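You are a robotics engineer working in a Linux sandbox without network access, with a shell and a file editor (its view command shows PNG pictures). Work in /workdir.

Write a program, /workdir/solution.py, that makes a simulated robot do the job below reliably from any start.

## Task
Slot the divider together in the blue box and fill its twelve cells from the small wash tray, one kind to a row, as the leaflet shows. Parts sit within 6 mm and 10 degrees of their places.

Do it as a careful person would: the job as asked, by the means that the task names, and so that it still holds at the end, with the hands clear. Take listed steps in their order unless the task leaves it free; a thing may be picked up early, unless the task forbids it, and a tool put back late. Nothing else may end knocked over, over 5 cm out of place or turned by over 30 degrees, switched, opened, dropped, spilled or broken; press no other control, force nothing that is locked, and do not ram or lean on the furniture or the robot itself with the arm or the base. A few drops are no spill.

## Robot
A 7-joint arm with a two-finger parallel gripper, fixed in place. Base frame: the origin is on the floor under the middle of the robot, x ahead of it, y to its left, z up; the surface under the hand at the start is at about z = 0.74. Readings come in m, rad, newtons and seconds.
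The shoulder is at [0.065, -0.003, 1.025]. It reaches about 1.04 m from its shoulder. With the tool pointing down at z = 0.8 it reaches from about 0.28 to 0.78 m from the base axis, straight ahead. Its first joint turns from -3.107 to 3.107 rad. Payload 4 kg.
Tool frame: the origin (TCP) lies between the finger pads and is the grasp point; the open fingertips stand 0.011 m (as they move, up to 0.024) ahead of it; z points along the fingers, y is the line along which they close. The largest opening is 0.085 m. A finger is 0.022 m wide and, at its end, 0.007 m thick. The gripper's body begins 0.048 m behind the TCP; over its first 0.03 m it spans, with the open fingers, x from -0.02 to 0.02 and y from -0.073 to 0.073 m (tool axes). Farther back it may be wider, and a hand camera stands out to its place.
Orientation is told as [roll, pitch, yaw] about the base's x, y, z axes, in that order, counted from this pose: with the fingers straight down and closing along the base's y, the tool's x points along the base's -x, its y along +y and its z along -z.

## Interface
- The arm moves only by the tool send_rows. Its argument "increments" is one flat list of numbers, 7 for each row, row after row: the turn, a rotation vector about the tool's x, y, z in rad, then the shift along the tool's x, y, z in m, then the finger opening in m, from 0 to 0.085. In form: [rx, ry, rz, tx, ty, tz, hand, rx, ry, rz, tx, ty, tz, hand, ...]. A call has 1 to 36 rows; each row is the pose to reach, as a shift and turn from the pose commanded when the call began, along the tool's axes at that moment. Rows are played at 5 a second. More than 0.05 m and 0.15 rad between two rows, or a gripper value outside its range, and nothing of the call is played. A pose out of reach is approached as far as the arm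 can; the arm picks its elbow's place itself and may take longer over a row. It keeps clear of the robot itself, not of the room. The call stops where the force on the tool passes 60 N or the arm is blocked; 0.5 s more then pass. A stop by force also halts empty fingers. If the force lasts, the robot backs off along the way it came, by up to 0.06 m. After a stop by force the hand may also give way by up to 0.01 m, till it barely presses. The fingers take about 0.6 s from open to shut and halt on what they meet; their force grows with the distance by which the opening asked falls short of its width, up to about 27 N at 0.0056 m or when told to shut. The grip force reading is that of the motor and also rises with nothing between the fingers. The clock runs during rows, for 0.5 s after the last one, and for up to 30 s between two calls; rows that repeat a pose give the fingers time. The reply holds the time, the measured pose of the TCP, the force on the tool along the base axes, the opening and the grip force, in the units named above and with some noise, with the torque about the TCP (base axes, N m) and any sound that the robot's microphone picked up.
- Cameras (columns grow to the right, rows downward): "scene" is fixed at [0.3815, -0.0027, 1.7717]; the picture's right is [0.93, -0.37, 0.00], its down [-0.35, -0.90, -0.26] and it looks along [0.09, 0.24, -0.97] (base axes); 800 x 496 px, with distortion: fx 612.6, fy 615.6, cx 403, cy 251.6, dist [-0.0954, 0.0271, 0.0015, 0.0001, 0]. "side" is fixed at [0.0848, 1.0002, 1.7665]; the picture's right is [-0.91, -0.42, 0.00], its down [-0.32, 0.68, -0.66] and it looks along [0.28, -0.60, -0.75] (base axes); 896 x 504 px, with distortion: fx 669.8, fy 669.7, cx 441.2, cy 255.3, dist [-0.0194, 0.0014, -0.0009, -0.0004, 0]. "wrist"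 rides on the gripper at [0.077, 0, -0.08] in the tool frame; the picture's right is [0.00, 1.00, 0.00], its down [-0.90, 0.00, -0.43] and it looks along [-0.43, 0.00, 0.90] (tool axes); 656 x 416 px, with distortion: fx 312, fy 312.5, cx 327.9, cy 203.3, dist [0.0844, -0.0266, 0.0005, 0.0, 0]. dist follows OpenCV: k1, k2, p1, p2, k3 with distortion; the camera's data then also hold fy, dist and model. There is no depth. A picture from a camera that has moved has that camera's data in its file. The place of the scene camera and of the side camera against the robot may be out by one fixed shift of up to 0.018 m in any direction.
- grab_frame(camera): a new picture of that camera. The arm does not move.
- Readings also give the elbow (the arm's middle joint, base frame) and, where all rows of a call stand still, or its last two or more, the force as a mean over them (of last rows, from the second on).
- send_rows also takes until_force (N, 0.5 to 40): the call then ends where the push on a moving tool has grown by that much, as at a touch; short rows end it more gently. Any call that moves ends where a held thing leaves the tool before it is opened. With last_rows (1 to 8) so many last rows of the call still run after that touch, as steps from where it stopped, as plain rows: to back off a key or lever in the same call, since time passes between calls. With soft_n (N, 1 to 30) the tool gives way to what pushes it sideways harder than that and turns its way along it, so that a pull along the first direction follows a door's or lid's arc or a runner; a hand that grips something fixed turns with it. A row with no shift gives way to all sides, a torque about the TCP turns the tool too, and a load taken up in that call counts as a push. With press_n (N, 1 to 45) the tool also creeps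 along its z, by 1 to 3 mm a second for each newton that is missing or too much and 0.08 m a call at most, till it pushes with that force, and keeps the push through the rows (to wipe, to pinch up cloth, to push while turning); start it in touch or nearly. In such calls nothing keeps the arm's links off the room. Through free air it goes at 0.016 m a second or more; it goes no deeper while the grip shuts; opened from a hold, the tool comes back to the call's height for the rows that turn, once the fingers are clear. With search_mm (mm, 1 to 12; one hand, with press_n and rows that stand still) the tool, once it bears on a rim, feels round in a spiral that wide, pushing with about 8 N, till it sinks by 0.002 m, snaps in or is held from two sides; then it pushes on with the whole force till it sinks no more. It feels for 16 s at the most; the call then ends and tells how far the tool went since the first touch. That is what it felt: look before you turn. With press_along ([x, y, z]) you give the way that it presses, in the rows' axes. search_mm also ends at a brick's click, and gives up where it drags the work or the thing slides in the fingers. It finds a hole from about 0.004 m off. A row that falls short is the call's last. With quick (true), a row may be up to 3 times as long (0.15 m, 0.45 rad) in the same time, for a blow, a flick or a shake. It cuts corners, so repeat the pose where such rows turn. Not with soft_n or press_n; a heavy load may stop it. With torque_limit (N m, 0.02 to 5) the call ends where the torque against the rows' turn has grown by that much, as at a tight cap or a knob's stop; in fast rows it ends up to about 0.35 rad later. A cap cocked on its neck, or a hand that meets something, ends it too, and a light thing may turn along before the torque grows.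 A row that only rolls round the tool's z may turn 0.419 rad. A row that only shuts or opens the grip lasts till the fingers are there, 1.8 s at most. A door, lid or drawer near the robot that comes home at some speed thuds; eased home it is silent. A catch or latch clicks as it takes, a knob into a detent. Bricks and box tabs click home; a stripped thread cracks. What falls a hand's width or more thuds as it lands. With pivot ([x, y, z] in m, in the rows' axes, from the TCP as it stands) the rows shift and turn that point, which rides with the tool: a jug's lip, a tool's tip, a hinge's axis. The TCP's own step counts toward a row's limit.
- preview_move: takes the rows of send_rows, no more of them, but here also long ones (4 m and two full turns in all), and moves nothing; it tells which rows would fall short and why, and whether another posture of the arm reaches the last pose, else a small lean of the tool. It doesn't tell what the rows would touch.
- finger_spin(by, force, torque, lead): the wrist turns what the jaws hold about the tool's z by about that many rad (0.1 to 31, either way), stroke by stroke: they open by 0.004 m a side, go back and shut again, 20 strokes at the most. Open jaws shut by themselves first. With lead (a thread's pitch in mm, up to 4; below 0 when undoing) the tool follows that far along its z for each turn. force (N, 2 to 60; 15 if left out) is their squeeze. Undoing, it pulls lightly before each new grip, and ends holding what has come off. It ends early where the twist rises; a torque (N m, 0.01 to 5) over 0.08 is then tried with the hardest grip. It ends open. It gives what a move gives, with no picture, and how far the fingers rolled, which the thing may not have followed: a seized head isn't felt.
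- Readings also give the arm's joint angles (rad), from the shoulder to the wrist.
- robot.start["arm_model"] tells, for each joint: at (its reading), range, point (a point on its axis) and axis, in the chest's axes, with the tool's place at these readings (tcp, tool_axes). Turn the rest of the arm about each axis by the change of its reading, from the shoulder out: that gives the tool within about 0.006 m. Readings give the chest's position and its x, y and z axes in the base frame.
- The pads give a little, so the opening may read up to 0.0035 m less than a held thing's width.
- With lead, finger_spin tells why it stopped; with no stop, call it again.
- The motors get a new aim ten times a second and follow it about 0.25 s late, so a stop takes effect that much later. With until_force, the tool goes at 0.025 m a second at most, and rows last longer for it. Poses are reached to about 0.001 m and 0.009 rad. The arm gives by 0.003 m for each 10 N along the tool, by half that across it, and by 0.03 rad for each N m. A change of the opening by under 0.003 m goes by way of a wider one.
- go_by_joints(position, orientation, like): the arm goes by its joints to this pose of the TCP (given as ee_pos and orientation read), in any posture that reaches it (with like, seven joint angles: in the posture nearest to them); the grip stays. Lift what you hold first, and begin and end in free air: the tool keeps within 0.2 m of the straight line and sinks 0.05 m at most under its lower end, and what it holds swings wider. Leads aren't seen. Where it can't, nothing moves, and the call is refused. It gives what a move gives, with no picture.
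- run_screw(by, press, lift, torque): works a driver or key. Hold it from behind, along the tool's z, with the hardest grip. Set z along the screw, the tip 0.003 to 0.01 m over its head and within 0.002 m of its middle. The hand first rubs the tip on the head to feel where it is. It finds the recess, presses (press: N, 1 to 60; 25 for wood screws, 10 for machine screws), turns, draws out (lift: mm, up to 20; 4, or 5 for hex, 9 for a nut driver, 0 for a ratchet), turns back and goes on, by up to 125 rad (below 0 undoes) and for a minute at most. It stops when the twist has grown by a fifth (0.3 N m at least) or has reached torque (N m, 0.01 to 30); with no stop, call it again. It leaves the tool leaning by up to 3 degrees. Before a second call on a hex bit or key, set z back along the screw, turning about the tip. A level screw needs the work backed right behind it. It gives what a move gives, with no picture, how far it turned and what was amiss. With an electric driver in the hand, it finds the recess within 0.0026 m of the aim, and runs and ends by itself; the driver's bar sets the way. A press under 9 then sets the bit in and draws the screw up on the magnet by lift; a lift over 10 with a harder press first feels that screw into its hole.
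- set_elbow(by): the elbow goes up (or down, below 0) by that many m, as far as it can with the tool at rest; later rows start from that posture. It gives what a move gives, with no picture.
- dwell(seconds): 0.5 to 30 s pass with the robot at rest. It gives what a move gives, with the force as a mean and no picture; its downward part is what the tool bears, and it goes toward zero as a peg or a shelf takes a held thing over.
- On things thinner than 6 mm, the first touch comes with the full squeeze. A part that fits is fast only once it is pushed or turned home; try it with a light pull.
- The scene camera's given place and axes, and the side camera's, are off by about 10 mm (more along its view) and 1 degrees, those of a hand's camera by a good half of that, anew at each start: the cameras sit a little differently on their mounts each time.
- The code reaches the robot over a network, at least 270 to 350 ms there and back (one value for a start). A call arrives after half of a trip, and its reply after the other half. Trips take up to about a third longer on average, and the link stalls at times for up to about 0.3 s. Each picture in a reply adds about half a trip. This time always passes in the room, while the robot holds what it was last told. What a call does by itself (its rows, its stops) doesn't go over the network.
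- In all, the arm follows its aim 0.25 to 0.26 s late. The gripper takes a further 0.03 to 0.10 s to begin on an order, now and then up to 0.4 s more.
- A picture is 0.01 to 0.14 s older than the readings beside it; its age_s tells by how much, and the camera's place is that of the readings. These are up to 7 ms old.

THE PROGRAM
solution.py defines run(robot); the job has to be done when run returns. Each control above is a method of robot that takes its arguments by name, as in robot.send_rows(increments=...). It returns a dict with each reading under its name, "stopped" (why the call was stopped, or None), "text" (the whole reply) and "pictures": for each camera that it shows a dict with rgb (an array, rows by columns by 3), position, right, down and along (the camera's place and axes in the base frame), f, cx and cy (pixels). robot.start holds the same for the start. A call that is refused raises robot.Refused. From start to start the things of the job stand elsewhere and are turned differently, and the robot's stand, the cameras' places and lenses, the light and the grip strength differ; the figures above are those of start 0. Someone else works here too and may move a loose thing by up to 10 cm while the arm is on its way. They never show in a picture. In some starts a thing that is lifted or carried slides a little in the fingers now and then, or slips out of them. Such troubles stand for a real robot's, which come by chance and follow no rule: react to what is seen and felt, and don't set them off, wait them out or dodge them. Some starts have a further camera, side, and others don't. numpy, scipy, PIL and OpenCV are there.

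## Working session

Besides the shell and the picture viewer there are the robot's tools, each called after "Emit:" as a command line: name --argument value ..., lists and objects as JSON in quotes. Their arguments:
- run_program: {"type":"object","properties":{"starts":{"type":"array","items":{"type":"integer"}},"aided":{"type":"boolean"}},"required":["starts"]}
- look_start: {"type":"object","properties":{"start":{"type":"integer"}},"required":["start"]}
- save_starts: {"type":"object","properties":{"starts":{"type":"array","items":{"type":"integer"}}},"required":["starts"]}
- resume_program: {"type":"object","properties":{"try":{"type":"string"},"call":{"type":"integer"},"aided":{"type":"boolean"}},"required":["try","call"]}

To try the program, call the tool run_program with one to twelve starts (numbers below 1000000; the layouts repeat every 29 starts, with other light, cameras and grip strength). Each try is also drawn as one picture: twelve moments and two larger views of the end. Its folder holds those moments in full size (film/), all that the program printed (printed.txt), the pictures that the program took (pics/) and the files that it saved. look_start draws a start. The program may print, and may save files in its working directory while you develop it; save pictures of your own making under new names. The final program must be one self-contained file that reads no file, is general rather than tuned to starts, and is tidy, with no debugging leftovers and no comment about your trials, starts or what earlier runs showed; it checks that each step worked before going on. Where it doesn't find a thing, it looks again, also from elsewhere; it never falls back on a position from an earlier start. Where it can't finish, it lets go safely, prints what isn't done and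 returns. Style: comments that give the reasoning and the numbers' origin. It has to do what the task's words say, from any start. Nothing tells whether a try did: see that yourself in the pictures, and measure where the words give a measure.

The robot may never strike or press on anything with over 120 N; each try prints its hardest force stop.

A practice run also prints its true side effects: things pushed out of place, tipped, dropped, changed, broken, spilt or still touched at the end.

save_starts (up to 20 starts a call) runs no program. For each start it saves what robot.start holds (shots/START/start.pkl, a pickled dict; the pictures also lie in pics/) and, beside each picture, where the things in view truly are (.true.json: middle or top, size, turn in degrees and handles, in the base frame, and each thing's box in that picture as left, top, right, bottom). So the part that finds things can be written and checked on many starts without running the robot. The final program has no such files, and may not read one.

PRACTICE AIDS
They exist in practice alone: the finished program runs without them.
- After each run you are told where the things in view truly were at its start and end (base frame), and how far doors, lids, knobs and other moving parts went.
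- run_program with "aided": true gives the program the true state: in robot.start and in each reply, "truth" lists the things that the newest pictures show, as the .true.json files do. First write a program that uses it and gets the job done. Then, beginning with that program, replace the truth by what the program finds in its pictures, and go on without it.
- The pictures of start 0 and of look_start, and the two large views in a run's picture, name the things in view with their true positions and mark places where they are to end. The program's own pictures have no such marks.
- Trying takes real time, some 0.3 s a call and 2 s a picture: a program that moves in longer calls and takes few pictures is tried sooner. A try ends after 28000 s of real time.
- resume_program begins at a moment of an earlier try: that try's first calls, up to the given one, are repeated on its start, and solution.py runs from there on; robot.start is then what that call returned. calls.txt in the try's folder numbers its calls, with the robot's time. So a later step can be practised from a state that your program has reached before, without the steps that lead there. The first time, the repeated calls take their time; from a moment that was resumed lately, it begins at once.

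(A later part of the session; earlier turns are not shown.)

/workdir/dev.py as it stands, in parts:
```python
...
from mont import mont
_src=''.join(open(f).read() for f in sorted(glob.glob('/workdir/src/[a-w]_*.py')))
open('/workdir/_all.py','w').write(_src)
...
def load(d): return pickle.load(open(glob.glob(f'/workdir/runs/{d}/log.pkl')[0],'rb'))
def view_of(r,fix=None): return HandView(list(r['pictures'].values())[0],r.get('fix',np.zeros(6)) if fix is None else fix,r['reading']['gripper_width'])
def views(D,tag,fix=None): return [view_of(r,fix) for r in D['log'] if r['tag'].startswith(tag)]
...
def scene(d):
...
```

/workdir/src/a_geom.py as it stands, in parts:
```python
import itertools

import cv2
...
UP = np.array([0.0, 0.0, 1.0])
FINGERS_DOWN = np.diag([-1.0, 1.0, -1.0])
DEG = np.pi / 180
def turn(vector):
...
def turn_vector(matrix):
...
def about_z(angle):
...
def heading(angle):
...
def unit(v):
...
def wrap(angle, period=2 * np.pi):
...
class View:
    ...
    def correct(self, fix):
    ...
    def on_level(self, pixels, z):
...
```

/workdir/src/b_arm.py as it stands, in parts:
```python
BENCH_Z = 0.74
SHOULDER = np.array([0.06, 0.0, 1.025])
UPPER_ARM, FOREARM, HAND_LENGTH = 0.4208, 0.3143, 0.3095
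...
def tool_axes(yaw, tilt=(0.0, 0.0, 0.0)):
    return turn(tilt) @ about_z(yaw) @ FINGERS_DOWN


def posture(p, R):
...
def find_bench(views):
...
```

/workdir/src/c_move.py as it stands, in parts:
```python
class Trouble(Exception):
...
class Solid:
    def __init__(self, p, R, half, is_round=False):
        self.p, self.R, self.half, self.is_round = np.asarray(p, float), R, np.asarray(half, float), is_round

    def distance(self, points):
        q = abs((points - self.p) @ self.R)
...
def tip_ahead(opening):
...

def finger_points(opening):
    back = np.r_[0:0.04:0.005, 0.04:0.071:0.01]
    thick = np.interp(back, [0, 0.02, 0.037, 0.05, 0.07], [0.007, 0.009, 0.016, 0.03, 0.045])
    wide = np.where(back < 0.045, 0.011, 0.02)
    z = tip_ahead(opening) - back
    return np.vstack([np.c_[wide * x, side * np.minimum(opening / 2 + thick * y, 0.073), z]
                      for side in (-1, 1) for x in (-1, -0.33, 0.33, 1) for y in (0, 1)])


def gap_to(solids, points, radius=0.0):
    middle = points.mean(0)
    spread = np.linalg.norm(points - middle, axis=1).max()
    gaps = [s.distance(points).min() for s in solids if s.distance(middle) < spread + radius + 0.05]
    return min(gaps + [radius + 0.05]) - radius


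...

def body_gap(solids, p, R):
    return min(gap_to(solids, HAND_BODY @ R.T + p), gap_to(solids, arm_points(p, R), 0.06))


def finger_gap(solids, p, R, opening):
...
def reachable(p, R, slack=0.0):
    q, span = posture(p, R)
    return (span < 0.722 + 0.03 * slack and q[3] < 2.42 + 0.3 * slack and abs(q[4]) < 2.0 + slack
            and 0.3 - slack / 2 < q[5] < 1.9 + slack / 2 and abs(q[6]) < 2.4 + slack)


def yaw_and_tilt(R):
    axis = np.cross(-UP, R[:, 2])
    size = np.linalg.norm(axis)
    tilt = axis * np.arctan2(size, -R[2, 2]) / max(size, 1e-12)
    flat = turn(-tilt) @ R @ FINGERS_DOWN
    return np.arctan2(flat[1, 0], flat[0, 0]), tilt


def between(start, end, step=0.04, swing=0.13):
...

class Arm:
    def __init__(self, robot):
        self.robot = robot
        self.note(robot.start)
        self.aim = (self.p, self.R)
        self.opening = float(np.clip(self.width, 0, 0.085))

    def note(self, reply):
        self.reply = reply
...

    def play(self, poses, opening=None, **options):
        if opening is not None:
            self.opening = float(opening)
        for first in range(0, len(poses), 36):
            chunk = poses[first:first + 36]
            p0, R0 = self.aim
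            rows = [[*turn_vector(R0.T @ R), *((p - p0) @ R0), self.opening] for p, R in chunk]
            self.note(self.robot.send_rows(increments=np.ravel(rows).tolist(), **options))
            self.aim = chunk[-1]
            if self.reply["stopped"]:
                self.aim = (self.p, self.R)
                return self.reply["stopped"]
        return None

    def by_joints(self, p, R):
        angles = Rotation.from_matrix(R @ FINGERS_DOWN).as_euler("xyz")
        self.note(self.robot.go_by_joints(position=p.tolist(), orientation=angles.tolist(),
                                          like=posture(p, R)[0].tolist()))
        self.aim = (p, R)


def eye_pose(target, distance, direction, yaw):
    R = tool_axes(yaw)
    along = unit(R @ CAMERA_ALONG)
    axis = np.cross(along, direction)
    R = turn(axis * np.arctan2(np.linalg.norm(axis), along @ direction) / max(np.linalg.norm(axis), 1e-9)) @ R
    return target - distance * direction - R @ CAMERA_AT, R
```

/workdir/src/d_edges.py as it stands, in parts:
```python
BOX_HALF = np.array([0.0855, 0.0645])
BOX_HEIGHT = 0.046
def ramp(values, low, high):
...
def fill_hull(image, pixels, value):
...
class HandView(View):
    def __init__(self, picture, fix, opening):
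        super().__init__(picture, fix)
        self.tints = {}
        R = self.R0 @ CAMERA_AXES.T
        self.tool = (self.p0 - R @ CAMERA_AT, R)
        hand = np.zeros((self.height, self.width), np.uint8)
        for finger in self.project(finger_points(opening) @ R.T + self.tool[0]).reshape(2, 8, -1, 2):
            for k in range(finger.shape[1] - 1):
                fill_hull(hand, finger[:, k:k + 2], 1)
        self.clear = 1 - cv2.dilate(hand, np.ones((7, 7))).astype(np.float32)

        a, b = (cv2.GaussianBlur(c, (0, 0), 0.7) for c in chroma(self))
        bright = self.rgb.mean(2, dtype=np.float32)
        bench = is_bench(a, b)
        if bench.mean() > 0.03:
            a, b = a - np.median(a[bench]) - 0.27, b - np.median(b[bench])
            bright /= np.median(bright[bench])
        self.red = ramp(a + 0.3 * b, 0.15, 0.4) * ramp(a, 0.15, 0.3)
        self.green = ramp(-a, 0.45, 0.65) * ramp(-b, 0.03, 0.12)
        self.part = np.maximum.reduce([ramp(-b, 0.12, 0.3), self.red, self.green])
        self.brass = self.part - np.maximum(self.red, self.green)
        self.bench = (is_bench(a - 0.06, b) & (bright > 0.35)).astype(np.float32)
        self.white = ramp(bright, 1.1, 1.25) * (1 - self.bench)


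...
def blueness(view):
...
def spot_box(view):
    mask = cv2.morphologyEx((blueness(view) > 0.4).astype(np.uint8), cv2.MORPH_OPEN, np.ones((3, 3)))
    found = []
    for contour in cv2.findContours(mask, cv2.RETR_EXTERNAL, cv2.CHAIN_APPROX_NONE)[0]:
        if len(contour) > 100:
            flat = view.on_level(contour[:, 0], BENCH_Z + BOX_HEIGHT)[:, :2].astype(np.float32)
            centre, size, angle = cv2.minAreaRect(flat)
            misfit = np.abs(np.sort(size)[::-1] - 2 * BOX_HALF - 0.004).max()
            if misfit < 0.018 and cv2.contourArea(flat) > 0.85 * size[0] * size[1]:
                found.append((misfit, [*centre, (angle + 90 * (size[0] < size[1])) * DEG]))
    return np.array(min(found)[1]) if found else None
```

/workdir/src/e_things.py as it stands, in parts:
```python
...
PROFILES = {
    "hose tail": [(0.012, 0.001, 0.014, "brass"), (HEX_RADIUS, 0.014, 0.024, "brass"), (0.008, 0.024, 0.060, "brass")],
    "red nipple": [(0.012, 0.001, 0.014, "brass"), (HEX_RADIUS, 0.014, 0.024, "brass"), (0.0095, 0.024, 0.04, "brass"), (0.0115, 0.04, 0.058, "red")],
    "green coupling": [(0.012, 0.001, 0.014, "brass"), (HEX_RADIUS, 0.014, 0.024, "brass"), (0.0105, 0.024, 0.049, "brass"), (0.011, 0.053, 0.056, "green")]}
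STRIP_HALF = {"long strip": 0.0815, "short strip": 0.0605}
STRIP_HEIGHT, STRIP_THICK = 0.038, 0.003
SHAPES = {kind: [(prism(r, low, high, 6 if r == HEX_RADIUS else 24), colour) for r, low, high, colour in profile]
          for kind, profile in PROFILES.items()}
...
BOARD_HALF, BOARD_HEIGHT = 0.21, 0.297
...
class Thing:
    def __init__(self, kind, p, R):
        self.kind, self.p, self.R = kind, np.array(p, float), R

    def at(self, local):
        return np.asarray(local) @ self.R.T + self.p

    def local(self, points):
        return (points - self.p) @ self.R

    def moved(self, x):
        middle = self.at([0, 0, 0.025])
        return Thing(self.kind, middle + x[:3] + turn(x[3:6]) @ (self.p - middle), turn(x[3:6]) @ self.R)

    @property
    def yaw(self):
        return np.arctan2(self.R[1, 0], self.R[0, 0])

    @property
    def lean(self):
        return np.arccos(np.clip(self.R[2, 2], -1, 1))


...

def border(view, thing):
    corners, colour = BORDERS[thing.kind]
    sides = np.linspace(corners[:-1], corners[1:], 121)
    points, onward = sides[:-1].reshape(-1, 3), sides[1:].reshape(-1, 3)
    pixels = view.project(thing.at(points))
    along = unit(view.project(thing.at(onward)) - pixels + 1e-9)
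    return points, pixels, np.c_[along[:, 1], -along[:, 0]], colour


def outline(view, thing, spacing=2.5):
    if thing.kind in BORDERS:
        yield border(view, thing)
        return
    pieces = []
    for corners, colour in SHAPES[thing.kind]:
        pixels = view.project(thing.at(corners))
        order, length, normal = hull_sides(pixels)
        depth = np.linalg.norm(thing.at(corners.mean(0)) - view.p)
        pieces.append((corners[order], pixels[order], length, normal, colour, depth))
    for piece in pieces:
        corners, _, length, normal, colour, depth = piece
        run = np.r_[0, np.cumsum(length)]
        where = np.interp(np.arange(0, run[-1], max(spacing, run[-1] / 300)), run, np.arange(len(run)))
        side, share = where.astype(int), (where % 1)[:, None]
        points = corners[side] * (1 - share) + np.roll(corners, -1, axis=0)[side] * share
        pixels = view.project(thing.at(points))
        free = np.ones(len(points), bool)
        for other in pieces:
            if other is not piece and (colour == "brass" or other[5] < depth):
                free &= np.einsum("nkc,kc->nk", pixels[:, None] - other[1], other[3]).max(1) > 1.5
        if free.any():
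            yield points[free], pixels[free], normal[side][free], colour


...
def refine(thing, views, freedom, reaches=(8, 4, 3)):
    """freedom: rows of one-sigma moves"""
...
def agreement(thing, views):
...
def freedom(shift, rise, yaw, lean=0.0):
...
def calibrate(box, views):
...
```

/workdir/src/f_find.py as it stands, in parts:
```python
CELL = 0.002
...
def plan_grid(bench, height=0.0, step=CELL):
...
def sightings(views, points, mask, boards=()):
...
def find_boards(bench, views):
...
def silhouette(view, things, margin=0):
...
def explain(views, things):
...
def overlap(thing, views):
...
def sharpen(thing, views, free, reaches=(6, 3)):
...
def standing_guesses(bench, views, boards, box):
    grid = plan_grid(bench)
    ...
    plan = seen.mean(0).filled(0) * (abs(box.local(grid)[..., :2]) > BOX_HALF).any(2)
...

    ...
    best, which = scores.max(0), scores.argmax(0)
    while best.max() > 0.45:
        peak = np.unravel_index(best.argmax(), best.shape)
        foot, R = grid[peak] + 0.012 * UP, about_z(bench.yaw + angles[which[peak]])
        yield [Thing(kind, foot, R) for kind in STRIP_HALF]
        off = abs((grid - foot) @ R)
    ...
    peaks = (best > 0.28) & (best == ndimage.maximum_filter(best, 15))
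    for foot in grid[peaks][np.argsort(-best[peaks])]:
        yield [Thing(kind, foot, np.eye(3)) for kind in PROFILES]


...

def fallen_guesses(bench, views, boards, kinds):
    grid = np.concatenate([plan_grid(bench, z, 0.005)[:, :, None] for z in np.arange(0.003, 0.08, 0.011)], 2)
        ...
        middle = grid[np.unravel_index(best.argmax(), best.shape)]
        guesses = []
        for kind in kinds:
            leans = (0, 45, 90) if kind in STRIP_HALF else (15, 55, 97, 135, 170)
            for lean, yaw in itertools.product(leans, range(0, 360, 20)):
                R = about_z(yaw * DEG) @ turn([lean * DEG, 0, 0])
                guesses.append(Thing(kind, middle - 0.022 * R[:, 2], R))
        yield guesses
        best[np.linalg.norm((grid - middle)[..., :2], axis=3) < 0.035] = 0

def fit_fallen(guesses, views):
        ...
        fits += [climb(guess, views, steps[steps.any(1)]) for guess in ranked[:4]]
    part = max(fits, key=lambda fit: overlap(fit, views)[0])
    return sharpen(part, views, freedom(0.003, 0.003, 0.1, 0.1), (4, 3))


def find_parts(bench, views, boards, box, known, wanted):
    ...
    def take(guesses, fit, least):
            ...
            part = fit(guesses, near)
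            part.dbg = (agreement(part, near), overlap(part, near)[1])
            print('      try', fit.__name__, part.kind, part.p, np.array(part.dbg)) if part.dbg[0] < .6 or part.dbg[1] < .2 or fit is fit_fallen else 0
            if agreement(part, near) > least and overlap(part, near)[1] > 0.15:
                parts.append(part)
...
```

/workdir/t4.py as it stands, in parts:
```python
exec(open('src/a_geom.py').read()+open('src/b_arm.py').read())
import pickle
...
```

```bash
cd /workdir; python - <<'EOF'
s=open('src/f_find.py').read()
s=s.replace('''    while best.max() > 0.45:
''','''    strips = []
    while best.max() > 0.45:
''').replace("        yield [Thing(kind, foot, R) for kind in STRIP_HALF]","        strips.append([Thing(kind, foot, R) for kind in STRIP_HALF])")
s=s.replace('''    for foot in grid[peaks][np.argsort(-best[peaks])]:
        yield [Thing(kind, foot, np.eye(3)) for kind in PROFILES]
''','''    feet = grid[peaks][np.argsort(-best[peaks])]
    return [[Thing(kind, foot, np.eye(3)) for kind in PROFILES] for foot in feet] + strips
''')
s=s.replace('''        guesses = []
        for kind in kinds:
            leans = (0, 45, 90) if kind in STRIP_HALF else (15, 55, 97, 135, 170)
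            for lean, yaw in itertools.product(leans, range(0, 360, 20)):
                R = about_z(yaw * DEG) @ turn([lean * DEG, 0, 0])
                guesses.append(Thing(kind, middle - 0.022 * R[:, 2], R))
        yield guesses
''','''        yield any_way_up(kinds, middle)
''').replace('''def fallen_guesses(''','''def any_way_up(kinds, middle):
    guesses = []
    for kind in kinds:
        leans = (0, 45, 90) if kind in STRIP_HALF else (10, 55, 97, 135, 170)
        for lean, yaw in itertools.product(leans, range(0, 360, 20)):
            R = about_z(yaw * DEG) @ turn([lean * DEG, 0, 0])
            guesses.append(Thing(kind, middle - 0.022 * R[:, 2], R))
    return guesses


def fallen_guesses(''')
s=s.replace('''    part = max(fits, key=lambda fit: overlap(fit, views)[0])
    return sharpen(part, views, freedom(0.003, 0.003, 0.1, 0.1), (4, 3))
''','''    fits.sort(key=lambda fit: -overlap(fit, views)[0])
    fits = [sharpen(fit, views, freedom(0.003, 0.003, 0.1, 0.1), (6, 4, 3)) for fit in fits[:4]]
    return max(fits, key=lambda fit: agreement(fit, views) * max(overlap(fit, views)[0], 1))
''')
s=s.replace('''            print('      try', fit.__name__, part.kind, part.p, np.array(part.dbg)) if part.dbg[0] < .6 or part.dbg[1] < .2 or fit is fit_fallen else 0
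''','''            if fit is fit_fallen or .35 < part.dbg[0] < .6: say('      try', fit.__name__, part.kind, part.p, part.lean / DEG, np.array(part.dbg))  #DBG
''').replace("overlap(part, near)[1])\n","overlap(part, near)[1])  #DBG\n")
open('src/f_find.py','w').write(s)

s=open('src/e_things.py').read()
s=s.replace('''        if free.any():
''','''        if view.screens:
            free &= ~screened(view, thing.at(points))
        if free.any():
''').replace('''def border(''','''def screened(view, points):
    sight = points + np.arange(0.002, 0.06, 0.002)[:, None, None] * unit(view.p - points)
    hidden = np.zeros(len(points), bool)
    for solid in near_to(view.screens, sight.reshape(-1, 3), 0):
        hidden |= (solid.distance(sight) < 0).any(0)
    return hidden


def border(''').replace('''    @property
    def yaw(self):''','''    def carried(self, p, R):
        return Thing(self.kind, p + R @ self.p, R @ self.R)

    def seen_from(self, p, R):
        return Thing(self.kind, (self.p - p) @ R, R.T @ self.R)

    def corners(self):
        return self.at(np.vstack([corners for corners, _ in SHAPES[self.kind]]))

    def solids(self):
        if self.kind in PROFILES:
            return [Solid(self.at([0, 0, (low + high) / 2]), self.R, [r, r, (high - low) / 2], True)
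                    for r, low, high, _ in PROFILES[self.kind]]
        if self.kind in STRIP_HALF:
            half = [STRIP_HALF[self.kind], STRIP_THICK / 2, STRIP_HEIGHT / 2]
            return [Solid(self.at([0, 0, half[2]]), self.R, half)]
        if self.kind == "board":
            return [Solid(self.at([0, 0.03, 0.1]), self.R, [BOARD_HALF, 0.03, BOARD_HEIGHT - 0.1])]
        (x, y), z, wall = BOX_HALF, BOX_HEIGHT / 2, 0.0015
        return ([Solid(self.at([side * (x - wall), 0, z]), self.R, [wall, y, z]) for side in (-1, 1)]
                + [Solid(self.at([0, side * (y - wall), z]), self.R, [x, wall, z]) for side in (-1, 1)])

    @property
    def middle(self):
        return self.at([0, 0, 0.022])

    @property
    def yaw(self):''').replace('''        middle = self.at([0, 0, 0.025])
''','''        middle = self.middle
''')
open('src/e_things.py','w').write(s)

s=open('src/d_edges.py').read()
s=s.replace("        self.tints = {}\n","        self.tints, self.screens = {}, []\n")
s=s.replace('''    mask = cv2.morphologyEx((blueness(view) > 0.4).astype(np.uint8), cv2.MORPH_OPEN, np.ones((3, 3)))
''','''    mask = cv2.morphologyEx((blueness(view) * view.clear > 0.4).astype(np.uint8), cv2.MORPH_OPEN, np.ones((2, 2)))
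    mask = cv2.morphologyEx(mask, cv2.MORPH_CLOSE, np.ones((15, 15)))
''').replace("view.on_level(contour[:, 0], BENCH_Z","view.on_level(cv2.convexHull(contour)[:, 0], BENCH_Z")
open('src/d_edges.py','w').write(s)

s=open('src/b_arm.py').read()
s=s.replace("return turn(tilt) @ about_z(yaw) @ FINGERS_DOWN","return about_z(yaw) @ turn(tilt) @ FINGERS_DOWN")
open('src/b_arm.py','w').write(s)

s=open('src/c_move.py').read()
s=s.replace('''    return np.arctan2(flat[1, 0], flat[0, 0]), tilt
''','''    yaw = np.arctan2(flat[1, 0], flat[0, 0])
    return yaw, about_z(-yaw) @ tilt
''').replace("span < 0.722 + 0.03 * slack","span < 0.727 + 0.02 * slack")
i,j=s.index('def gap_to'),s.index('def body_gap')
s=s[:i]+'''def near_to(solids, points, distance):
    middle = points.mean(0)
    spread = np.linalg.norm(points - middle, axis=1).max()
    return [s for s in solids if np.linalg.norm(s.p - middle) < s.size + spread + distance
            and s.distance(middle) < spread + distance]


def gap_to(solids, points, radius=0.0):
    return min([s.distance(points).min() for s in near_to(solids, points, radius + 0.04)] + [radius + 0.04]) - radius


def elbow_place(p, R):
    q, _ = posture(p, R)
    return SHOULDER + UPPER_ARM * (np.sin(q[1]) * heading(q[0]) + np.cos(q[1]) * UP)


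def arm_points(p, R):
    wrist = p - HAND_LENGTH * R[:, 2]
    return np.vstack([np.linspace(p - 0.17 * R[:, 2], wrist, 4), np.linspace(wrist, elbow_place(p, R), 7)])


'''+s[j:]
s=s.replace('''np.asarray(half, float), is_round
''','''np.asarray(half, float), is_round
        self.size = np.linalg.norm(half)
''').replace("def finger_points(opening):","@functools.lru_cache(None)\ndef finger_points(opening):")
i,j=s.index('    def play('),s.index('    def by_joints')
s=s[:i]+'''    def play(self, poses, opening=None, **options):
        if opening is not None:
            self.opening = float(opening)
        for first in range(0, len(poses), 36):
            chunk = poses[first:first + 36]
            p0, R0 = self.aim
            rows = [[*turn_vector(R0.T @ R), *((p - p0) @ R0), self.opening] for p, R in chunk]
            self.note(self.robot.send_rows(increments=np.ravel(rows).tolist(), **options))
            self.aim = chunk[-1]
            say('   play', len(chunk), options or '', 't', self.reply['time_s'], 'err', (self.p - self.aim[0]) * 1e3, turn_vector(self.R @ self.aim[1].T) * 1e3, 'z', self.p[2], 'F', self.force, 'w', self.width, (self.reply['stopped'] or '')[:50])  #DBG
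            if self.reply["stopped"] or np.linalg.norm(self.p - self.aim[0]) > 0.008:
                self.aim = (self.p, self.R)
                return False
        return True

    def move(self, poses, opening=None):
        if not self.play(poses + poses[-1:], opening):
            raise Trouble(self.reply["stopped"] or "the arm fell short of a pose")

    def rise(self, height):
        self.move(between(self.aim, raised(self.aim, height), 0.02))

    def creep(self, pose, force=4.0):
        arrived = self.play(between(self.aim, pose, 0.01), until_force=force)
        self.aim = (self.p, self.R)
        return arrived

    def rest(self, opening=None, sink=0.0):
        self.play([raised(self.aim, -sink)] * 4, opening)
        return np.array(self.reply.get("mean force", self.force)), np.array(self.reply["moment"])

    def tidy_elbow(self):
        for _ in range(2):
            if np.linalg.norm(self.reply["elbow"] - elbow_place(self.p, self.R)) > 0.07:
                with contextlib.suppress(self.robot.Refused):
                    self.note(self.robot.set_elbow(by=0.15))

'''+s[j:]
s=s.replace('''class Arm:''','''def raised(pose, height):
    return pose[0] + height * UP, pose[1]


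class Arm:''')
open('src/c_move.py','w').write(s)
s=open('src/a_geom.py').read()
s=s.replace("import itertools\n","import contextlib\nimport functools\nimport itertools\n")
open('src/a_geom.py','w').write(s)
EOF
cat > src/g_plan.py <<'EOF'


CARRY_Z = BENCH_Z + 0.082
BOX_FLOOR = 0.006
COLUMNS = (-0.063, -0.021, 0.021, 0.063)
PLACES = ([("long strip", 0, y, 0) for y in (0.021, -0.021)]
          + [("short strip", x, 0, 90) for x in (0, -0.042, 0.042)]
          + [(kind, x, y, 0) for kind, y in zip(PROFILES, (0.042, 0, -0.042)) for x in COLUMNS])
WIDTH = {"long strip": 0.003, "short strip": 0.003, "hose tail": 0.016, "red nipple": 0.023, "green coupling": 0.022}


def seat(box, place):
    kind, x, y, angle = place
    return Thing(kind, box.at([x, y, BOX_FLOOR]), box.R @ about_z(angle * DEG))


def symmetry(kind):
    return np.pi if kind in STRIP_HALF else np.pi / 3


def turned_copies(thing, step):
    return [Thing(thing.kind, thing.p, about_z(angle) @ thing.R) for angle in np.arange(0, 6.28, step)]


def hand_for(held, goal):
    R = goal.R @ held.R.T
    return goal.p - R @ held.p, R


def lift_for(thing):
    return max(CARRY_Z - thing.corners()[:, 2].min(), 0.04)


def grips(kind, pitches, azimuths, lowest):
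    for pitch, azimuth in itertools.product(np.array(pitches) * DEG, azimuths):
        R = tool_axes(azimuth) @ turn([0, pitch, 0])
        sin, cos = abs(np.sin(pitch)), abs(np.cos(pitch))
        pad = [-0.007 * np.sin(pitch), 0, tip_ahead(WIDTH[kind]) - 0.004]
        height = lowest + 0.004 * cos + (0.011 - 0.007 * sin) * sin
        yield Thing(kind, np.zeros(3), np.eye(3)).seen_from(height * UP - R @ pad, R)


def standing_grips(part):
    if part.kind in STRIP_HALF:
        return list(grips(part.kind, (0, 10, -10, 20, -20, 28, -28), (0, np.pi), 0.017))
    return list(grips(part.kind, (0, 12, -12, 24, -24, 33, 41, 48), np.arange(0, 360, 15) * DEG, 0.043))


def lying_grips(part, pitches):
    level = np.arctan2(part.R[2, 1], part.R[2, 0])
    azimuths = level + np.array([0, 15, -15, 180, 165, 195]) * DEG
    return list(grips(part.kind, np.r_[pitches, -np.array(pitches)], azimuths, 0.036))


class Clutter:
    HEIGHT = 0.032

    def __init__(self, bench, views, things):
        grid = plan_grid(bench)
        bare = sightings(views, grid, "bench").max(0)
        covered = bare.filled(1) < 0.5
        for thing in things:
            footprint = np.zeros(covered.shape, np.uint8)
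            fill_hull(footprint, (bench.local(thing.corners()) - bench.local(grid[0, 0]))[:, :2] / CELL, 1)
            covered &= cv2.dilate(footprint, np.ones((3, 3))) == 0
        covered = ndimage.binary_fill_holes(ndimage.binary_opening(covered, np.ones((5, 5))))
        self.bench, self.grid, self.p, self.size = bench, grid, bench.p, np.inf
        self.apart = ndimage.distance_transform_edt(~covered) * CELL
        self.room = ndimage.distance_transform_edt(np.pad(~covered & ~np.ma.getmaskarray(bare), 1))[1:-1, 1:-1] * CELL

    def distance(self, points):
        local = self.bench.local(points) - self.bench.local(self.grid[0, 0])
        col, row = (np.clip(local[..., k] / CELL, 0, self.apart.shape[1 - k] - 1).astype(int) for k in (0, 1))
        return np.hypot(self.apart[row, col], np.maximum(local[..., 2] - self.HEIGHT, 0))


class Planner:
    def __init__(self, bench, solids, clutter=None):
        self.bench, self.solids, self.clutter = bench, solids, clutter
        self.everything = solids + ([clutter] if clutter else [])
        self.known = {}

    def strain(self, pose, opening, lift):
        key = (opening, *np.round(pose[0], 4), *np.round(pose[1].ravel(), 3))
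        if key not in self.known:
            self.known[key] = self.weigh(pose, opening, lift)
        return self.known[key]

    def weigh(self, pose, opening, lift):
        above = raised(pose, lift)
        if not (reachable(*pose) and reachable(*above)):
            return np.inf
        body = min(body_gap(self.everything, *pose), body_gap(self.solids, *above))
        fingers = finger_gap(self.solids, *pose, opening) if body > 0.004 else 0
        if fingers < 0.001:
            return np.inf
        q, span = posture(*above)
        return (0.04 / body + 0.004 / fingers + 0.2 * q[6] ** 2 + 0.2 * q[4] ** 2 + 2 * ramp(span, 0.69, 0.73)
                + 3 * (1 + pose[1][2, 2]) + 4 * abs(pose[1][2, 1])
                + 3 * (finger_gap([self.clutter], *pose, opening) < 0.002))

    def best_goal(self, held, goals):
        opening = WIDTH[held.kind] + 0.008
        costs = [self.strain(hand_for(held, goal), opening, lift_for(goal)) + 0.001 * k for k, goal in enumerate(goals)]
        return (min(costs), goals[np.argmin(costs)]) if goals else (np.inf, None)

    def picks(self, part, holds):
        options = []
        for held in holds:
            for margin, penalty in ((0.02, 0), (0.009, 1.5)):
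                opening = WIDTH[part.kind] + margin
                cost = self.strain(hand_for(held, part), opening, lift_for(part)) + penalty
                if cost < np.inf:
                    options.append((cost, held, opening))
                    break
        return sorted(options, key=lambda option: option[0])

    def transfer(self, part, holds, goals):
        best = (np.inf, None)
        for cost, held, opening in self.picks(part, holds):
            if cost + 1.5 > best[0]:
                break
            more, goal = self.best_goal(held, goals)
            if cost + more < best[0]:
                best = (cost + more, (held, opening, goal))
        return best[1]

    def free_spots(self, count=6):
        grid = self.clutter.grid[::4, ::4]
        room = self.clutter.room[::4, ::4].copy()
        for solid in self.solids[1:]:
            room = np.minimum(room, solid.distance(grid + 0.02 * UP))
        room[abs(np.linalg.norm((grid - SHOULDER)[..., :2], axis=2) - 0.53) > 0.2] = 0
        spots = []
        while len(spots) < count and room.max() > 0.03:
            spots.append(grid[np.unravel_index(room.argmax(), room.shape)])
            room[np.linalg.norm(grid - spots[-1], axis=2) < 0.06] = 0
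        return spots

    def viewpoint(self, target, distance, direction, yaw, opening):
        outward = unit((target - SHOULDER) * [1, 1, 0])
        options = itertools.product((0, 10, 20, 30, 40, 50), range(-180, 180, 15), (0, 0.05, 0.1))
        for lean, swing, back in sorted(options, key=lambda o: o[0] / 10 + abs(o[1]) / 20 + o[2] * 50):
            aim = unit(direction + np.tan(lean * DEG) * outward)
            pose = eye_pose(target, distance + back, aim, yaw + swing * DEG)
            if (reachable(*pose) and pose[0][2] > CARRY_Z + 0.025 and body_gap(self.solids, *pose) > 0.03
                    and finger_gap(self.solids, *pose, opening) > 0.015):
                return pose
        raise Trouble("no place to look from")

    def clearance(self, pose, opening, held):
        if not reachable(*pose, slack=0.3):
            return -1.0
        gaps = [body_gap(self.solids, *pose), finger_gap(self.solids, *pose, opening)]
        if held:
            ends = held.carried(*pose).corners()
            gaps.append(2 * gap_to(self.solids, np.linspace(ends, ends.mean(0), 5).reshape(-1, 3)))
        return min(gaps)

    def route(self, start, end, opening, held):
        enough = min(0.02, *(self.clearance(pose, opening, held) - 0.001 for pose in (start, end)))
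        direct = between(start, end)
        halfway = direct[len(direct) // 2]
        asides = sorted(itertools.product((0, -0.08), (0, 0.08, -0.06, -0.14), (0, 0.04, 0.12)), key=np.linalg.norm)
        best = (0.003, None)
        for aside in np.array(asides) @ self.bench.R.T:
            for vias in ([halfway], [start, end]):
                stops = [start, *((p + aside, R) for p, R in vias if aside.any()), end]
                path = [pose for leg in zip(stops, stops[1:]) for pose in between(*leg)]
                gap = np.inf
                for pose in path:
                    gap = min(gap, self.clearance(pose, opening, held))
                    if gap < min(best[0], enough):
                        break
                if gap >= max(enough, 0):
                    return path
                if gap > best[0]:
                    best = (gap, path)
        if best[1] is None:
            raise Trouble("no clear way for the hand")
        return best[1]
EOF
cat > src/h_job.py <<'EOF'


SURVEY = [(-0.55, 0.15, -130), (-0.72, 0.04, -90), (-0.9, 0.2, -70), (-0.66, 0.2, -90), (-0.42, 0.2, -50),
          (-0.38, 0.04, -90), (-0.16, 0.02, -90), (-0.2, 0.16, -110), (-0.14, 0.36, -90), (-0.16, 0.32, -45)]


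def room_solids(bench):
    return [Solid(bench.at([-1, 0.3, -0.1]), bench.R, [1.1, 0.3, 0.1]),
            Solid(bench.at([0.5, 0, 0]), bench.R, [0.5, 3, 3]),
            Solid(bench.at([0, 1.05, 0]), bench.R, [3, 0.5, 3])]


class Job:
    def __init__(self, robot):
        self.robot, self.arm = robot, Arm(robot)
        self.fix = np.zeros(6)
        self.bench = self.box = self.clutter = self.held = None
        self.boards, self.parts, self.done = [], [], set()
        self.random = np.random.default_rng(0)

    def things(self, without=None):
        return ([self.box] + [seat(self.box, place) for place in self.done if place != without]
                + [part for part in self.parts if part is not without])

    def planner(self, without=None):
        solids, bench = room_solids(self.bench), self.bench
        if not self.boards:
            solids.append(Solid(bench.at([-1, 0.45, 0]), bench.R, [0.85, 0.13, 0.27]))
        if not self.clutter:
            solids.append(Solid(bench.at([-1, 0.275, 0]), bench.R, [1, 0.275, 0.066]))
        for thing in self.boards + (self.things(without) if self.clutter else []):
            solids += thing.solids()
        return Planner(bench, solids, self.clutter)

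    def picture(self, tag=None):
        reply = self.robot.grab_frame(camera="wrist")
        record(self, reply, tag)  #DBG
        return HandView(reply["pictures"]["wrist"], self.fix, self.arm.width)

    def screen(self, views, without):
        solids = [solid for thing in self.things(without) for solid in thing.solids()]
        for view in views:
            view.screens = solids

    def travel(self, pose, opening=None):
        widest = max(self.arm.width, opening or 0)
        self.arm.move(self.planner().route(self.arm.aim, pose, widest, self.held), opening)
        self.arm.tidy_elbow()

    def look(self, wishes, tag=None):
        views = []
        for target, distance, direction, yaw in wishes:
            try:
                self.travel(self.planner().viewpoint(target, distance, direction, yaw, self.arm.width))
            except Trouble as trouble:
                say('   no look:', trouble)  #DBG
                continue
            views.append(self.picture(tag))
        return views

    def look_round(self, target, distances, tag=None):
        outward = np.arctan2(target[1], target[0])
        sides = zip(distances, (-65, 0, 65), (-100, 0, 100))
        return self.look([(target, distance, unit(0.4 * heading(outward + side * DEG) - UP), outward + np.pi + swing * DEG)
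                          for distance, swing, side in sides], tag)

    def begin(self):
        corner, yaw, _ = find_bench([View(self.robot.start["pictures"]["scene"])])
        self.bench = Thing("bench", corner, about_z(yaw))
        x, y, z = self.bench.local(self.arm.p)
        self.arm.play(between(self.arm.aim, (self.bench.at([min(x, -0.25), y, max(z, 0.33)]), self.arm.R)), 0.01)
        x, y, angle = SURVEY[0]
        self.arm.by_joints(*self.planner().viewpoint(self.bench.at([x, y, 0]), 0.42, -UP, yaw + angle * DEG, 0.01))

    def survey(self):
        first = self.clutter is None
        spots = SURVEY if first else SURVEY + self.random.uniform(-1, 1, np.shape(SURVEY)) * [0.04, 0.04, 30]
        self.arm.rest(0.01)
        views = self.look([(self.bench.at([x, y, 0]), 0.42, -UP, self.bench.yaw + angle * DEG) for x, y, angle in spots], 'survey')
        if first:
            self.map_room(views)
        spotted = [spot for spot in map(spot_box, views) if spot is not None]
        if not spotted:
            raise Trouble("the blue box is not in sight")
        close = self.look_round(np.r_[spotted[-1][:2], BENCH_Z + 0.03], (0.22, 0.2, 0.28), 'box')
        spots = [(view, spot) for view in views + close for spot in [spot_box(view)] if spot is not None]
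        self.note_box(spots[-1][1])
        steady = [view for view, spot in spots if np.linalg.norm(spot[:2] - self.box.p[:2]) < 0.02]
        if len(steady) < 4:
            raise Trouble("the box was moved")
        if first:
            self.box, self.fix = calibrate(self.box, steady)
            for view in views + close:
                view.correct(self.fix)
            self.map_room(views)
        self.box = refine(self.box, steady, freedom(0.005, 0, 0.05), (12, 6, 3))
        say('box', self.box.p * 1e3, self.box.yaw / DEG, 'fix', self.fix * 1e3, np.array([agreement(self.box, [v]) for v in steady]))  #DBG
        if min(agreement(self.box, [view]) for view in steady[-3:]) < 0.6:
            raise Trouble("the pictures of the box disagree")

        self.parts = []
        self.done = {place for place in self.done if self.is_seated(place, steady[-3:])}
        self.screen(views + close, None)
        wanted = collections.Counter(place[0] for place in PLACES if place not in self.done)
        for part in find_parts(self.bench, views + close, self.boards, self.box, self.things()[1:], wanted):
            places = [place for place in PLACES if sits_at(part, seat(self.box, place))]
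            self.done.update(places)
            if not places:
                self.parts.append(part)
        self.clutter = Clutter(self.bench, views + close, self.things())
        say('SURVEY done', len(self.done), 'parts', dict(collections.Counter(p.kind for p in self.parts)), [(p.kind, round(p.lean / DEG)) for p in self.parts if p.lean > .05])  #DBG

    def map_room(self, views):
        self.bench = refine(self.bench, views, freedom(0.02, 0, 0.03), (30, 12, 4))
        self.boards = find_boards(self.bench, views)

    def note_box(self, spot):
        like = self.box.yaw if self.done else np.arctan2(spot[1], spot[0]) - np.pi / 2
        self.box = Thing("box", [*spot[:2], BENCH_Z], about_z(like + wrap(spot[2] - like, np.pi)))

    def track_box(self, view):
        box = refine(self.box, [view], freedom(0.003, 0, 0.02), (7, 4, 3))
        say('   box', self.box.local(box.p) * 1e3, wrap(box.yaw - self.box.yaw) / DEG, agreement(box, [view]), against(self, box))  #DBG
        if agreement(box, [view]) < 0.7:
            return False
        self.box = box
        return True

    def find_box_again(self):
        for swing in (-90, -130, -50):
            for view in self.look([(self.box.p, 0.42, -UP, self.bench.yaw + swing * DEG)], 'refind'):
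                spot = spot_box(view)
                if spot is not None:
                    self.note_box(spot)
                    self.box = refine(self.box, [view], freedom(0.005, 0, 0.05), (12, 6, 3))
                    return
        raise Trouble("the box is not where it was")

    def is_seated(self, place, views):
        goal = seat(self.box, place)
        self.screen(views, place)
        if goal.kind in STRIP_HALF:
            part = refine(goal, views, freedom(0.0005, 0, 0.005), (3,))
        else:
            part = refine(goal, views, freedom(0.002, 0, 0.1), (6, 4, 3))
        say('   seated?', place, goal.local(part.p) * 1e3, wrap(part.yaw - goal.yaw) / DEG, agreement(part, views), against(self, part))  #DBG
        return sits_at(part, goal) and agreement(part, views) > 0.35

    def plan(self, part, places):
        planner = self.planner(part)
        seats = [goal for place in places for goal in turned_copies(seat(self.box, place), symmetry(part.kind))]
        if part.lean < 25 * DEG:
            plan = planner.transfer(part, standing_grips(part), seats)
            if plan or part.kind in STRIP_HALF:
                return plan and (*plan[:2], None)
        if part.kind in STRIP_HALF:
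            return None
        spots = planner.free_spots()
        stands = [goal for spot in spots for goal in turned_copies(Thing(part.kind, spot, np.eye(3)), 30 * DEG)]
        if part.lean < 25 * DEG:
            return planner.transfer(part, standing_grips(part), stands)
        plan = planner.transfer(part, lying_grips(part, RIGHTING), stands)
        if plan:
            return plan
        flat = turn([97 * DEG, 0, 0]) @ about_z(np.pi / 2 - np.arctan2(part.R[2, 1], part.R[2, 0]))
        beds = [Thing(part.kind, spot + 0.016 * UP - 0.022 * (about_z(yaw) @ flat)[:, 2], about_z(yaw) @ flat)
                for spot in spots for yaw in np.arange(0, 360, 30) * DEG]
        ease = [min([pick[0] for pick in planner.picks(bed, lying_grips(bed, RIGHTING[-3:]))] + [np.inf]) for bed in beds]
        beds = [beds[k] for k in np.argsort(ease)[:6] if ease[k] < np.inf]
        return planner.transfer(part, lying_grips(part, range(60, 150, 10)), beds)

    def inspect(self, part):
        views = self.look_round(part.middle, (0.19, 0.19, 0.19), 'inspect')
        if len(views) < 2:
            raise Trouble(f"no good view of a {part.kind}")
        self.screen(views, part)
        explain(views, self.things(part)[1:])
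        fit = fit_fallen([part] + any_way_up([part.kind], part.middle), views)
        say('   inspect', fit.p, fit.lean / DEG, agreement(fit, views), overlap(fit, views)[1], against(self, fit))  #DBG
        if agreement(fit, views) < 0.4:
            raise Trouble(f"a {part.kind} is not where it was")
        part.p, part.R = fit.p, fit.R

    def pick(self, part, held, opening):
        arm, strip = self.arm, part.kind in STRIP_HALF
        self.travel(raised(hand_for(held, part), lift_for(part)), opening)
        view = self.picture('above')
        self.screen([view], part)
        explain([view], self.things(part)[1:])
        fit = refine(part, [view], freedom(0.003, 0, 0.1), (10, 5, 3))
        if part.lean < 5 * DEG:
            fit = sharpen(fit, [view], freedom(0.003, 0, 0.1))
        say('   above', part.local(fit.p) * 1e3, wrap(fit.yaw - part.yaw) / DEG, agreement(fit, [view]), overlap(fit, [view])[1], against(self, fit))  #DBG
        if agreement(fit, [view]) < 0.5 or overlap(fit, [view])[1] < 0.15:
            raise Trouble(f"a {part.kind} is not where it was")
        part.p, part.R = fit.p, fit.R
        pose = hand_for(held, part)
        arm.move(between(arm.aim, raised(pose, 0.04), 0.02))
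        if not (arm.creep(raised(pose, 0.02)) and arm.creep(pose)) and arm.p[2] > pose[0][2] + 0.003:
            raise Trouble(f"the fingers met something beside a {part.kind}")
        arm.rest(0.0)
        if not 0.4 * WIDTH[part.kind] < arm.width < WIDTH[part.kind] + 0.003:
            arm.rest(opening)
            raise Trouble(f"the fingers missed a {part.kind}")
        self.parts.remove(part)
        self.held = Thing(part.kind, held.p + [1, 0, 1] * ((pose[0] - arm.p) @ arm.R), held.R)
        self.source = self.held.carried(arm.p, arm.R)
        arm.creep(raised(arm.aim, 0.025), 12)
        arm.rise(lift_for(self.held.carried(*arm.aim)))
        self.check_hold()

    def check_hold(self):
        if self.arm.width < 0.4 * WIDTH[self.held.kind]:
            kind, self.held = self.held.kind, None
            raise Trouble(f"a {kind} slipped from the fingers")

    def measure_hold(self, view):
        part, (p, R) = self.held.carried(*view.tool), view.tool
        free = [np.r_[0.002 * R[:, 0], 0, 0, 0], np.r_[0.0005 * R[:, 1], 0, 0, 0]]
        if part.kind in STRIP_HALF:
            free[0][:3] = 0.002 * part.R[:, 0]
        else:
            free += [np.r_[0.001 * R[:, 2], 0, 0, 0], np.r_[0, 0, 0, 0.01 * R[:, 1]], np.r_[0, 0, 0, 0.05 * part.R[:, 2]]]
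        fit = refine(part, [view], np.array(free), (14, 7, 4))
        say('   hold', (fit.middle - part.middle) @ R * 1e3, turn_vector(fit.R @ part.R.T) @ R / DEG, agreement(fit, [view]), against(self, part), against(self, fit))  #DBG
        if agreement(fit, [view]) > max(0.4, agreement(part, [view])):
            self.held = fit.seen_from(p, R)
        view.clear *= 1 - silhouette(view, [self.held.carried(p, R)], 3)

    def lower(self, goal, start):
        arm, pose = self.arm, hand_for(self.held, goal)
        arm.creep(raised(pose, start))
        force0, moment0 = arm.rest()
        for _ in range(8):
            self.check_hold()
            if arm.creep(raised(pose, -0.004), 3):
                return False, np.zeros(3)
            self.check_hold()
            if arm.p[2] - pose[0][2] < 0.002:
                return True, None
            force, moment = arm.rest(sink=0.002)
            say('   lean', (arm.p - pose[0]) @ goal.R * 1e3, (force - force0) @ goal.R, (moment - moment0) @ goal.R)  #DBG
            if (force - force0)[2] > 1.5:
                break
        lever = np.cross(UP, moment - moment0 - np.cross(self.held.carried(arm.p, arm.R).middle - arm.p, force - force0))
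        return arm.p[2] - pose[0][2] < 0.012, -unit(lever)

    def let_go(self):
        part, self.held = self.held.carried(self.arm.p, self.arm.R), None
        self.arm.rest(self.arm.width + 0.008)
        self.arm.creep(raised(self.arm.aim, 0.02), 12)
        self.arm.rise(lift_for(part) - 0.02)
        return part

    def set_down(self, goal):
        self.travel(raised(hand_for(self.held, goal), lift_for(goal)))
        self.check_hold()
        self.measure_hold(self.picture('setdown'))
        self.lower(goal, 0.035)
        self.let_go()
        self.parts.append(goal)

    def put_in(self, places):
        nudge = np.zeros(3)
        for _ in range(7):
            choices = [(place, goal) for place in places
                       for goal in turned_copies(seat(self.box, place), symmetry(place[0]))]
            cost, goal = self.planner().best_goal(self.held, [goal for _, goal in choices])
            if cost == np.inf:
                raise Trouble("the hand has no room at the box")
            place = next(place for place, other in choices if other is goal)
            in_box = goal.seen_from(self.box.p, self.box.R)
            self.travel(raised(hand_for(self.held, goal), lift_for(goal)))
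            self.check_hold()
            view = self.picture('hover')
            self.measure_hold(view)
            if not self.track_box(view):
                self.find_box_again()
                continue
            goal = in_box.carried(self.box.p + nudge, self.box.R)
            home, away = self.lower(goal, 0.045)
            if home:
                self.let_go()
                return place
            say('   BLOCKED', away @ self.box.R)  #DBG
            nudge += 0.0015 * away
            self.arm.rise(lift_for(self.held.carried(*self.arm.aim)))
        raise Trouble(f"a {self.held.kind} does not go in")

    def confirm(self, place):
        if place[0] in STRIP_HALF:
            goal = seat(self.box, place)
            across = goal.R[:, 1] * np.sign(goal.R[:, 1] @ self.bench.R @ [1, 1, 0])
            views = self.look([(goal.middle, 0.22, unit(0.35 * across - UP), yaw_and_tilt(self.arm.R)[0])], 'done')
        else:
            views = [self.picture('done')]
        self.done.add(place)
        if not (views and self.track_box(views[0]) and self.is_seated(place, views)):
            raise Trouble(f"a {place[0]} does not sit as it should")

    def step(self, kind):
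        places = [place for place in PLACES if place[0] == kind and place not in self.done]
        parts = [part for part in self.parts if part.kind == kind]
        for part in sorted(parts, key=lambda part: (part.lean > 25 * DEG, np.linalg.norm(part.p - SHOULDER))):
            say('==', kind, part.p, round(part.lean / DEG))  #DBG
            if part.lean > 5 * DEG:
                self.inspect(part)
            plan = self.plan(part, places)
            if plan:
                held, opening, goal = plan
                say('   plan pitch', round(np.arctan2(held.R[0, 2], -held.R[2, 2]) / DEG), opening, 'via', goal and (goal.p, round(goal.lean / DEG)))  #DBG
                self.pick(part, held, opening)
                if goal:
                    self.set_down(goal)
                else:
                    self.confirm(self.put_in(places))
                return
        raise Trouble(f"no {kind} can be taken")

    def make_safe(self):
        self.arm.rest()
        if self.held and self.arm.width < 0.4 * WIDTH[self.held.kind]:
            self.held = None
        lowest = self.held.carried(*self.arm.aim).corners()[:, 2].min() if self.held else self.arm.p[2] - 0.05
        if lowest < CARRY_Z:
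            self.arm.rise(CARRY_Z - lowest)
        if self.held:
            self.set_down(self.source)

    def work(self):
        self.begin()
        current, troubles = False, 0
        for _ in range(80):
            try:
                if not current:
                    self.make_safe()
                    self.survey()
                    current = True
                left = [place for place in PLACES if place not in self.done]
                if not left:
                    return
                self.step(left[0][0])
            except Trouble as trouble:
                print(f"{trouble}; looking again")
                say('TROUBLE', trouble)  #DBG
                current, troubles = False, troubles + 1
                if troubles > 5:
                    return


def sits_at(part, goal):
    return (part.kind == goal.kind and np.linalg.norm(part.middle - goal.middle) < 0.0055 and part.lean < 8 * DEG
            and abs(wrap(part.yaw - goal.yaw, symmetry(part.kind))) < 9 * DEG)


RIGHTING = (10, 20, 30, 40, 45, 50, 55)


def run(robot):
    job = Job(robot)
    job.work()
    print("done", len(job.done))
EOF
sed -i 's/^import contextlib/import collections\nimport contextlib/' src/a_geom.py
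cat > src/x_debug.py <<'EOF'


import pickle, time, traceback
np.set_printoptions(precision=2, suppress=True, linewidth=220)
_log = []; _out = []
def say(*a):
    a = [round(float(x), 3) if isinstance(x, (float, np.floating)) else x for x in a]
    print(*a, file=_out[0] if _out else None, flush=True)
def _pack(t): return t and (t.kind, t.p.copy(), t.R.copy())
def record(job, reply, tag):
    pic = dict(reply['pictures']['wrist'])
    _log.append(dict(pictures={'wrist': pic}, tag=tag or '', reading=job.arm.reply, fix=job.fix, bench=_pack(job.bench), box=_pack(job.box), held=_pack(job.held),
                     boards=[_pack(b) for b in job.boards], parts=[_pack(p) for p in job.parts], done=set(job.done)))
    say('   pic', len(_log) - 1, tag)
def against(job, p):
    T = job.arm.reply.get('truth')
    if not T: return ''
    c = p.at([0, 0, .023 if p.kind == 'box' else .019 if 'strip' in p.kind else PROFILES[p.kind][-1][2] / 2])
    t = min((t for t in T if p.kind.split()[0] in t['name']), key=lambda t: np.linalg.norm(t['centre'] - c), default=None)
    if t is None or np.linalg.norm(t['centre'] - c) > .03: return 'T?'
    return f"T{((c - t['centre']) * 1e3).round(1)} {wrap(p.yaw - t['yaw'] * DEG, np.pi / 3 if p.kind in PROFILES else np.pi) / DEG:.1f} tilt {t['tilt']}"
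_run = run
def run(robot):
    _out[:] = [open('out.txt', 'w')]; _log.clear(); t0 = time.process_time()
    try: _run(robot)
    except Exception: say('CRASH', traceback.format_exc()); raise
    finally:
        say('cpu', time.process_time() - t0)
        pickle.dump(dict(log=_log, start=robot.start), open('log.pkl', 'wb'))
EOF
cat > build.sh <<'EOF'
cat src/[a-w]_*.py src/x_debug.py $@ > solution.py
EOF
sed -i "s#sorted(glob.glob('/workdir/src/\[a-w\]_\*.py')))#sorted(glob.glob('/workdir/src/[a-w]_*.py'))+['/workdir/src/x_debug.py'])#" dev.py
cat > t13.py <<'EOF'
from dev import *
W={'long strip':2,'short strip':3,'hose tail':4,'red nipple':4,'green coupling':4}
for d in sorted(glob.glob('runs/008_*')):
    D,V,bench,boards,box=scene(d[5:]); 
    job=Job.__new__(Job); job.bench,job.boards,job.done=bench,find_boards(bench,V),set(); job.note_box([*box.p[:2],box.yaw])
    job.parts=find_parts(bench,V,job.boards,box,[],W); job.clutter=Clutter(bench,V,job.things()); t0=time.time(); out=[]
    for kind in W:
      for rep in range(7):
        places=[p for p in PLACES if p[0]==kind and p not in job.done]
        P=sorted([p for p in job.parts if p.kind==kind],key=lambda part:(part.lean>.4,np.linalg.norm(part.p-SHOULDER)))
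        if not P: break
        part=P[0]; plan=job.plan(part,places); job.parts.remove(part)
        if not plan: out.append(f'NONE{kind}{bench.local(part.p)}'); continue
        held,op,goal=plan; out.append(f"{np.arctan2(held.R[0,2],-held.R[2,2])/DEG:.0f}"+('n' if op-WIDTH[kind]<.01 else ''))
        if goal: job.parts.append(goal); out[-1]+=f'via{bench.local(goal.p)[:2]}{goal.lean/DEG:.0f}'; pl=job.planner(goal)
        else:
            pl=job.planner(); ch=[(p,g) for p in places for g in turned_copies(seat(job.box,p),symmetry(kind))]
            c,goal=pl.best_goal(held,[g for _,g in ch]); job.done.add([p for p,g in ch if g is goal][0])
        try: path=pl.route(raised(hand_for(held,part),lift_for(part)),raised(hand_for(held,goal),lift_for(goal)),WIDTH[kind],held); out[-1]+=f'/{len(path)}'
        except Trouble: out[-1]+='/NOWAY'
    print(d,round(time.time()-t0),' '.join(out),flush=True)
EOF
python t13.py
```

```text
runs/008_start11 7 -10/7 -10/8 0/16 0/16 0/16 0/8 12/7 12/7 12/5 0/4 -24/18 -24/9 12/8 0/4 0/9 -24/11 24/10
runs/008_start13 7 0/23 10/23 10/11 10/11 10/11 12/6 12/4 12/4 12/10 12/5 -24/29 -24/9 48/10 0/4 0/6 0/10 33/13
runs/008_start20 8 -10/6 -10/27 0/10 0/10 0/10 12/7 12/4 -24/35 24/12 0/9 0/12 12/5 33/11 0/6 0/5 -12/10 -24/20
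runs/008_start23 8 -10/25 -10/25 0/13 0/13 0/13 12/6 12/6 -24/25 -24/12 0/6 0/9 -24/13 -24/36 0/7 0/4 33/10 41/9
      try fit_standing hose tail [0.83 0.32 0.74] 0.0 [0.49 0.68]
      try fit_fallen red nipple [0.82 0.31 0.76] 95.73 [0.97 0.8 ]
      try fit_fallen red nipple [0.82 0.32 0.78] 155.623 [ 0.56 -0.72]
runs/008_start32 10 -10/7 -20/7 0/8 0/8 0/8 12/7 -24/20 12/8 12/5 0/4 41/21 41/11 NONEred nipple[-0.18  0.35  0.02] 0/5 0/4 -12/10 -12/9
      try fit_standing hose tail [0.47 0.24 0.74] 0.0 [0.48 0.36]
      try fit_fallen green coupling [0.48 0.23 0.77] 124.913 [0.62 0.59]
      try fit_fallen green coupling [0.49 0.23 0.76] 113.929 [ 0.65 -0.77]
runs/008_start37 11 -10/25 -10/25 0/13 0/13 0/13 12/7 12/9 12/8 24/10 0/7 0/9 -24/11 24/8 0/3 0/7 -12/12 NONEgreen coupling[-0.36  0.11  0.03]
runs/008_start5 8 10/7 -20/19 0/18 0/18 0/18 0/8 0/7 12/5 24/11 0/5 -24/13 0/8 -12/10 -24/11 0/8 -24/11 0/5
runs/008_start9 8 0/11 0/11 0/7 0/7 0/7 0/9 0/12 -24/18 12/11 0/4 0/5 0/8 -12/10 -12/9 -12/7 -24/11 -12/23
```

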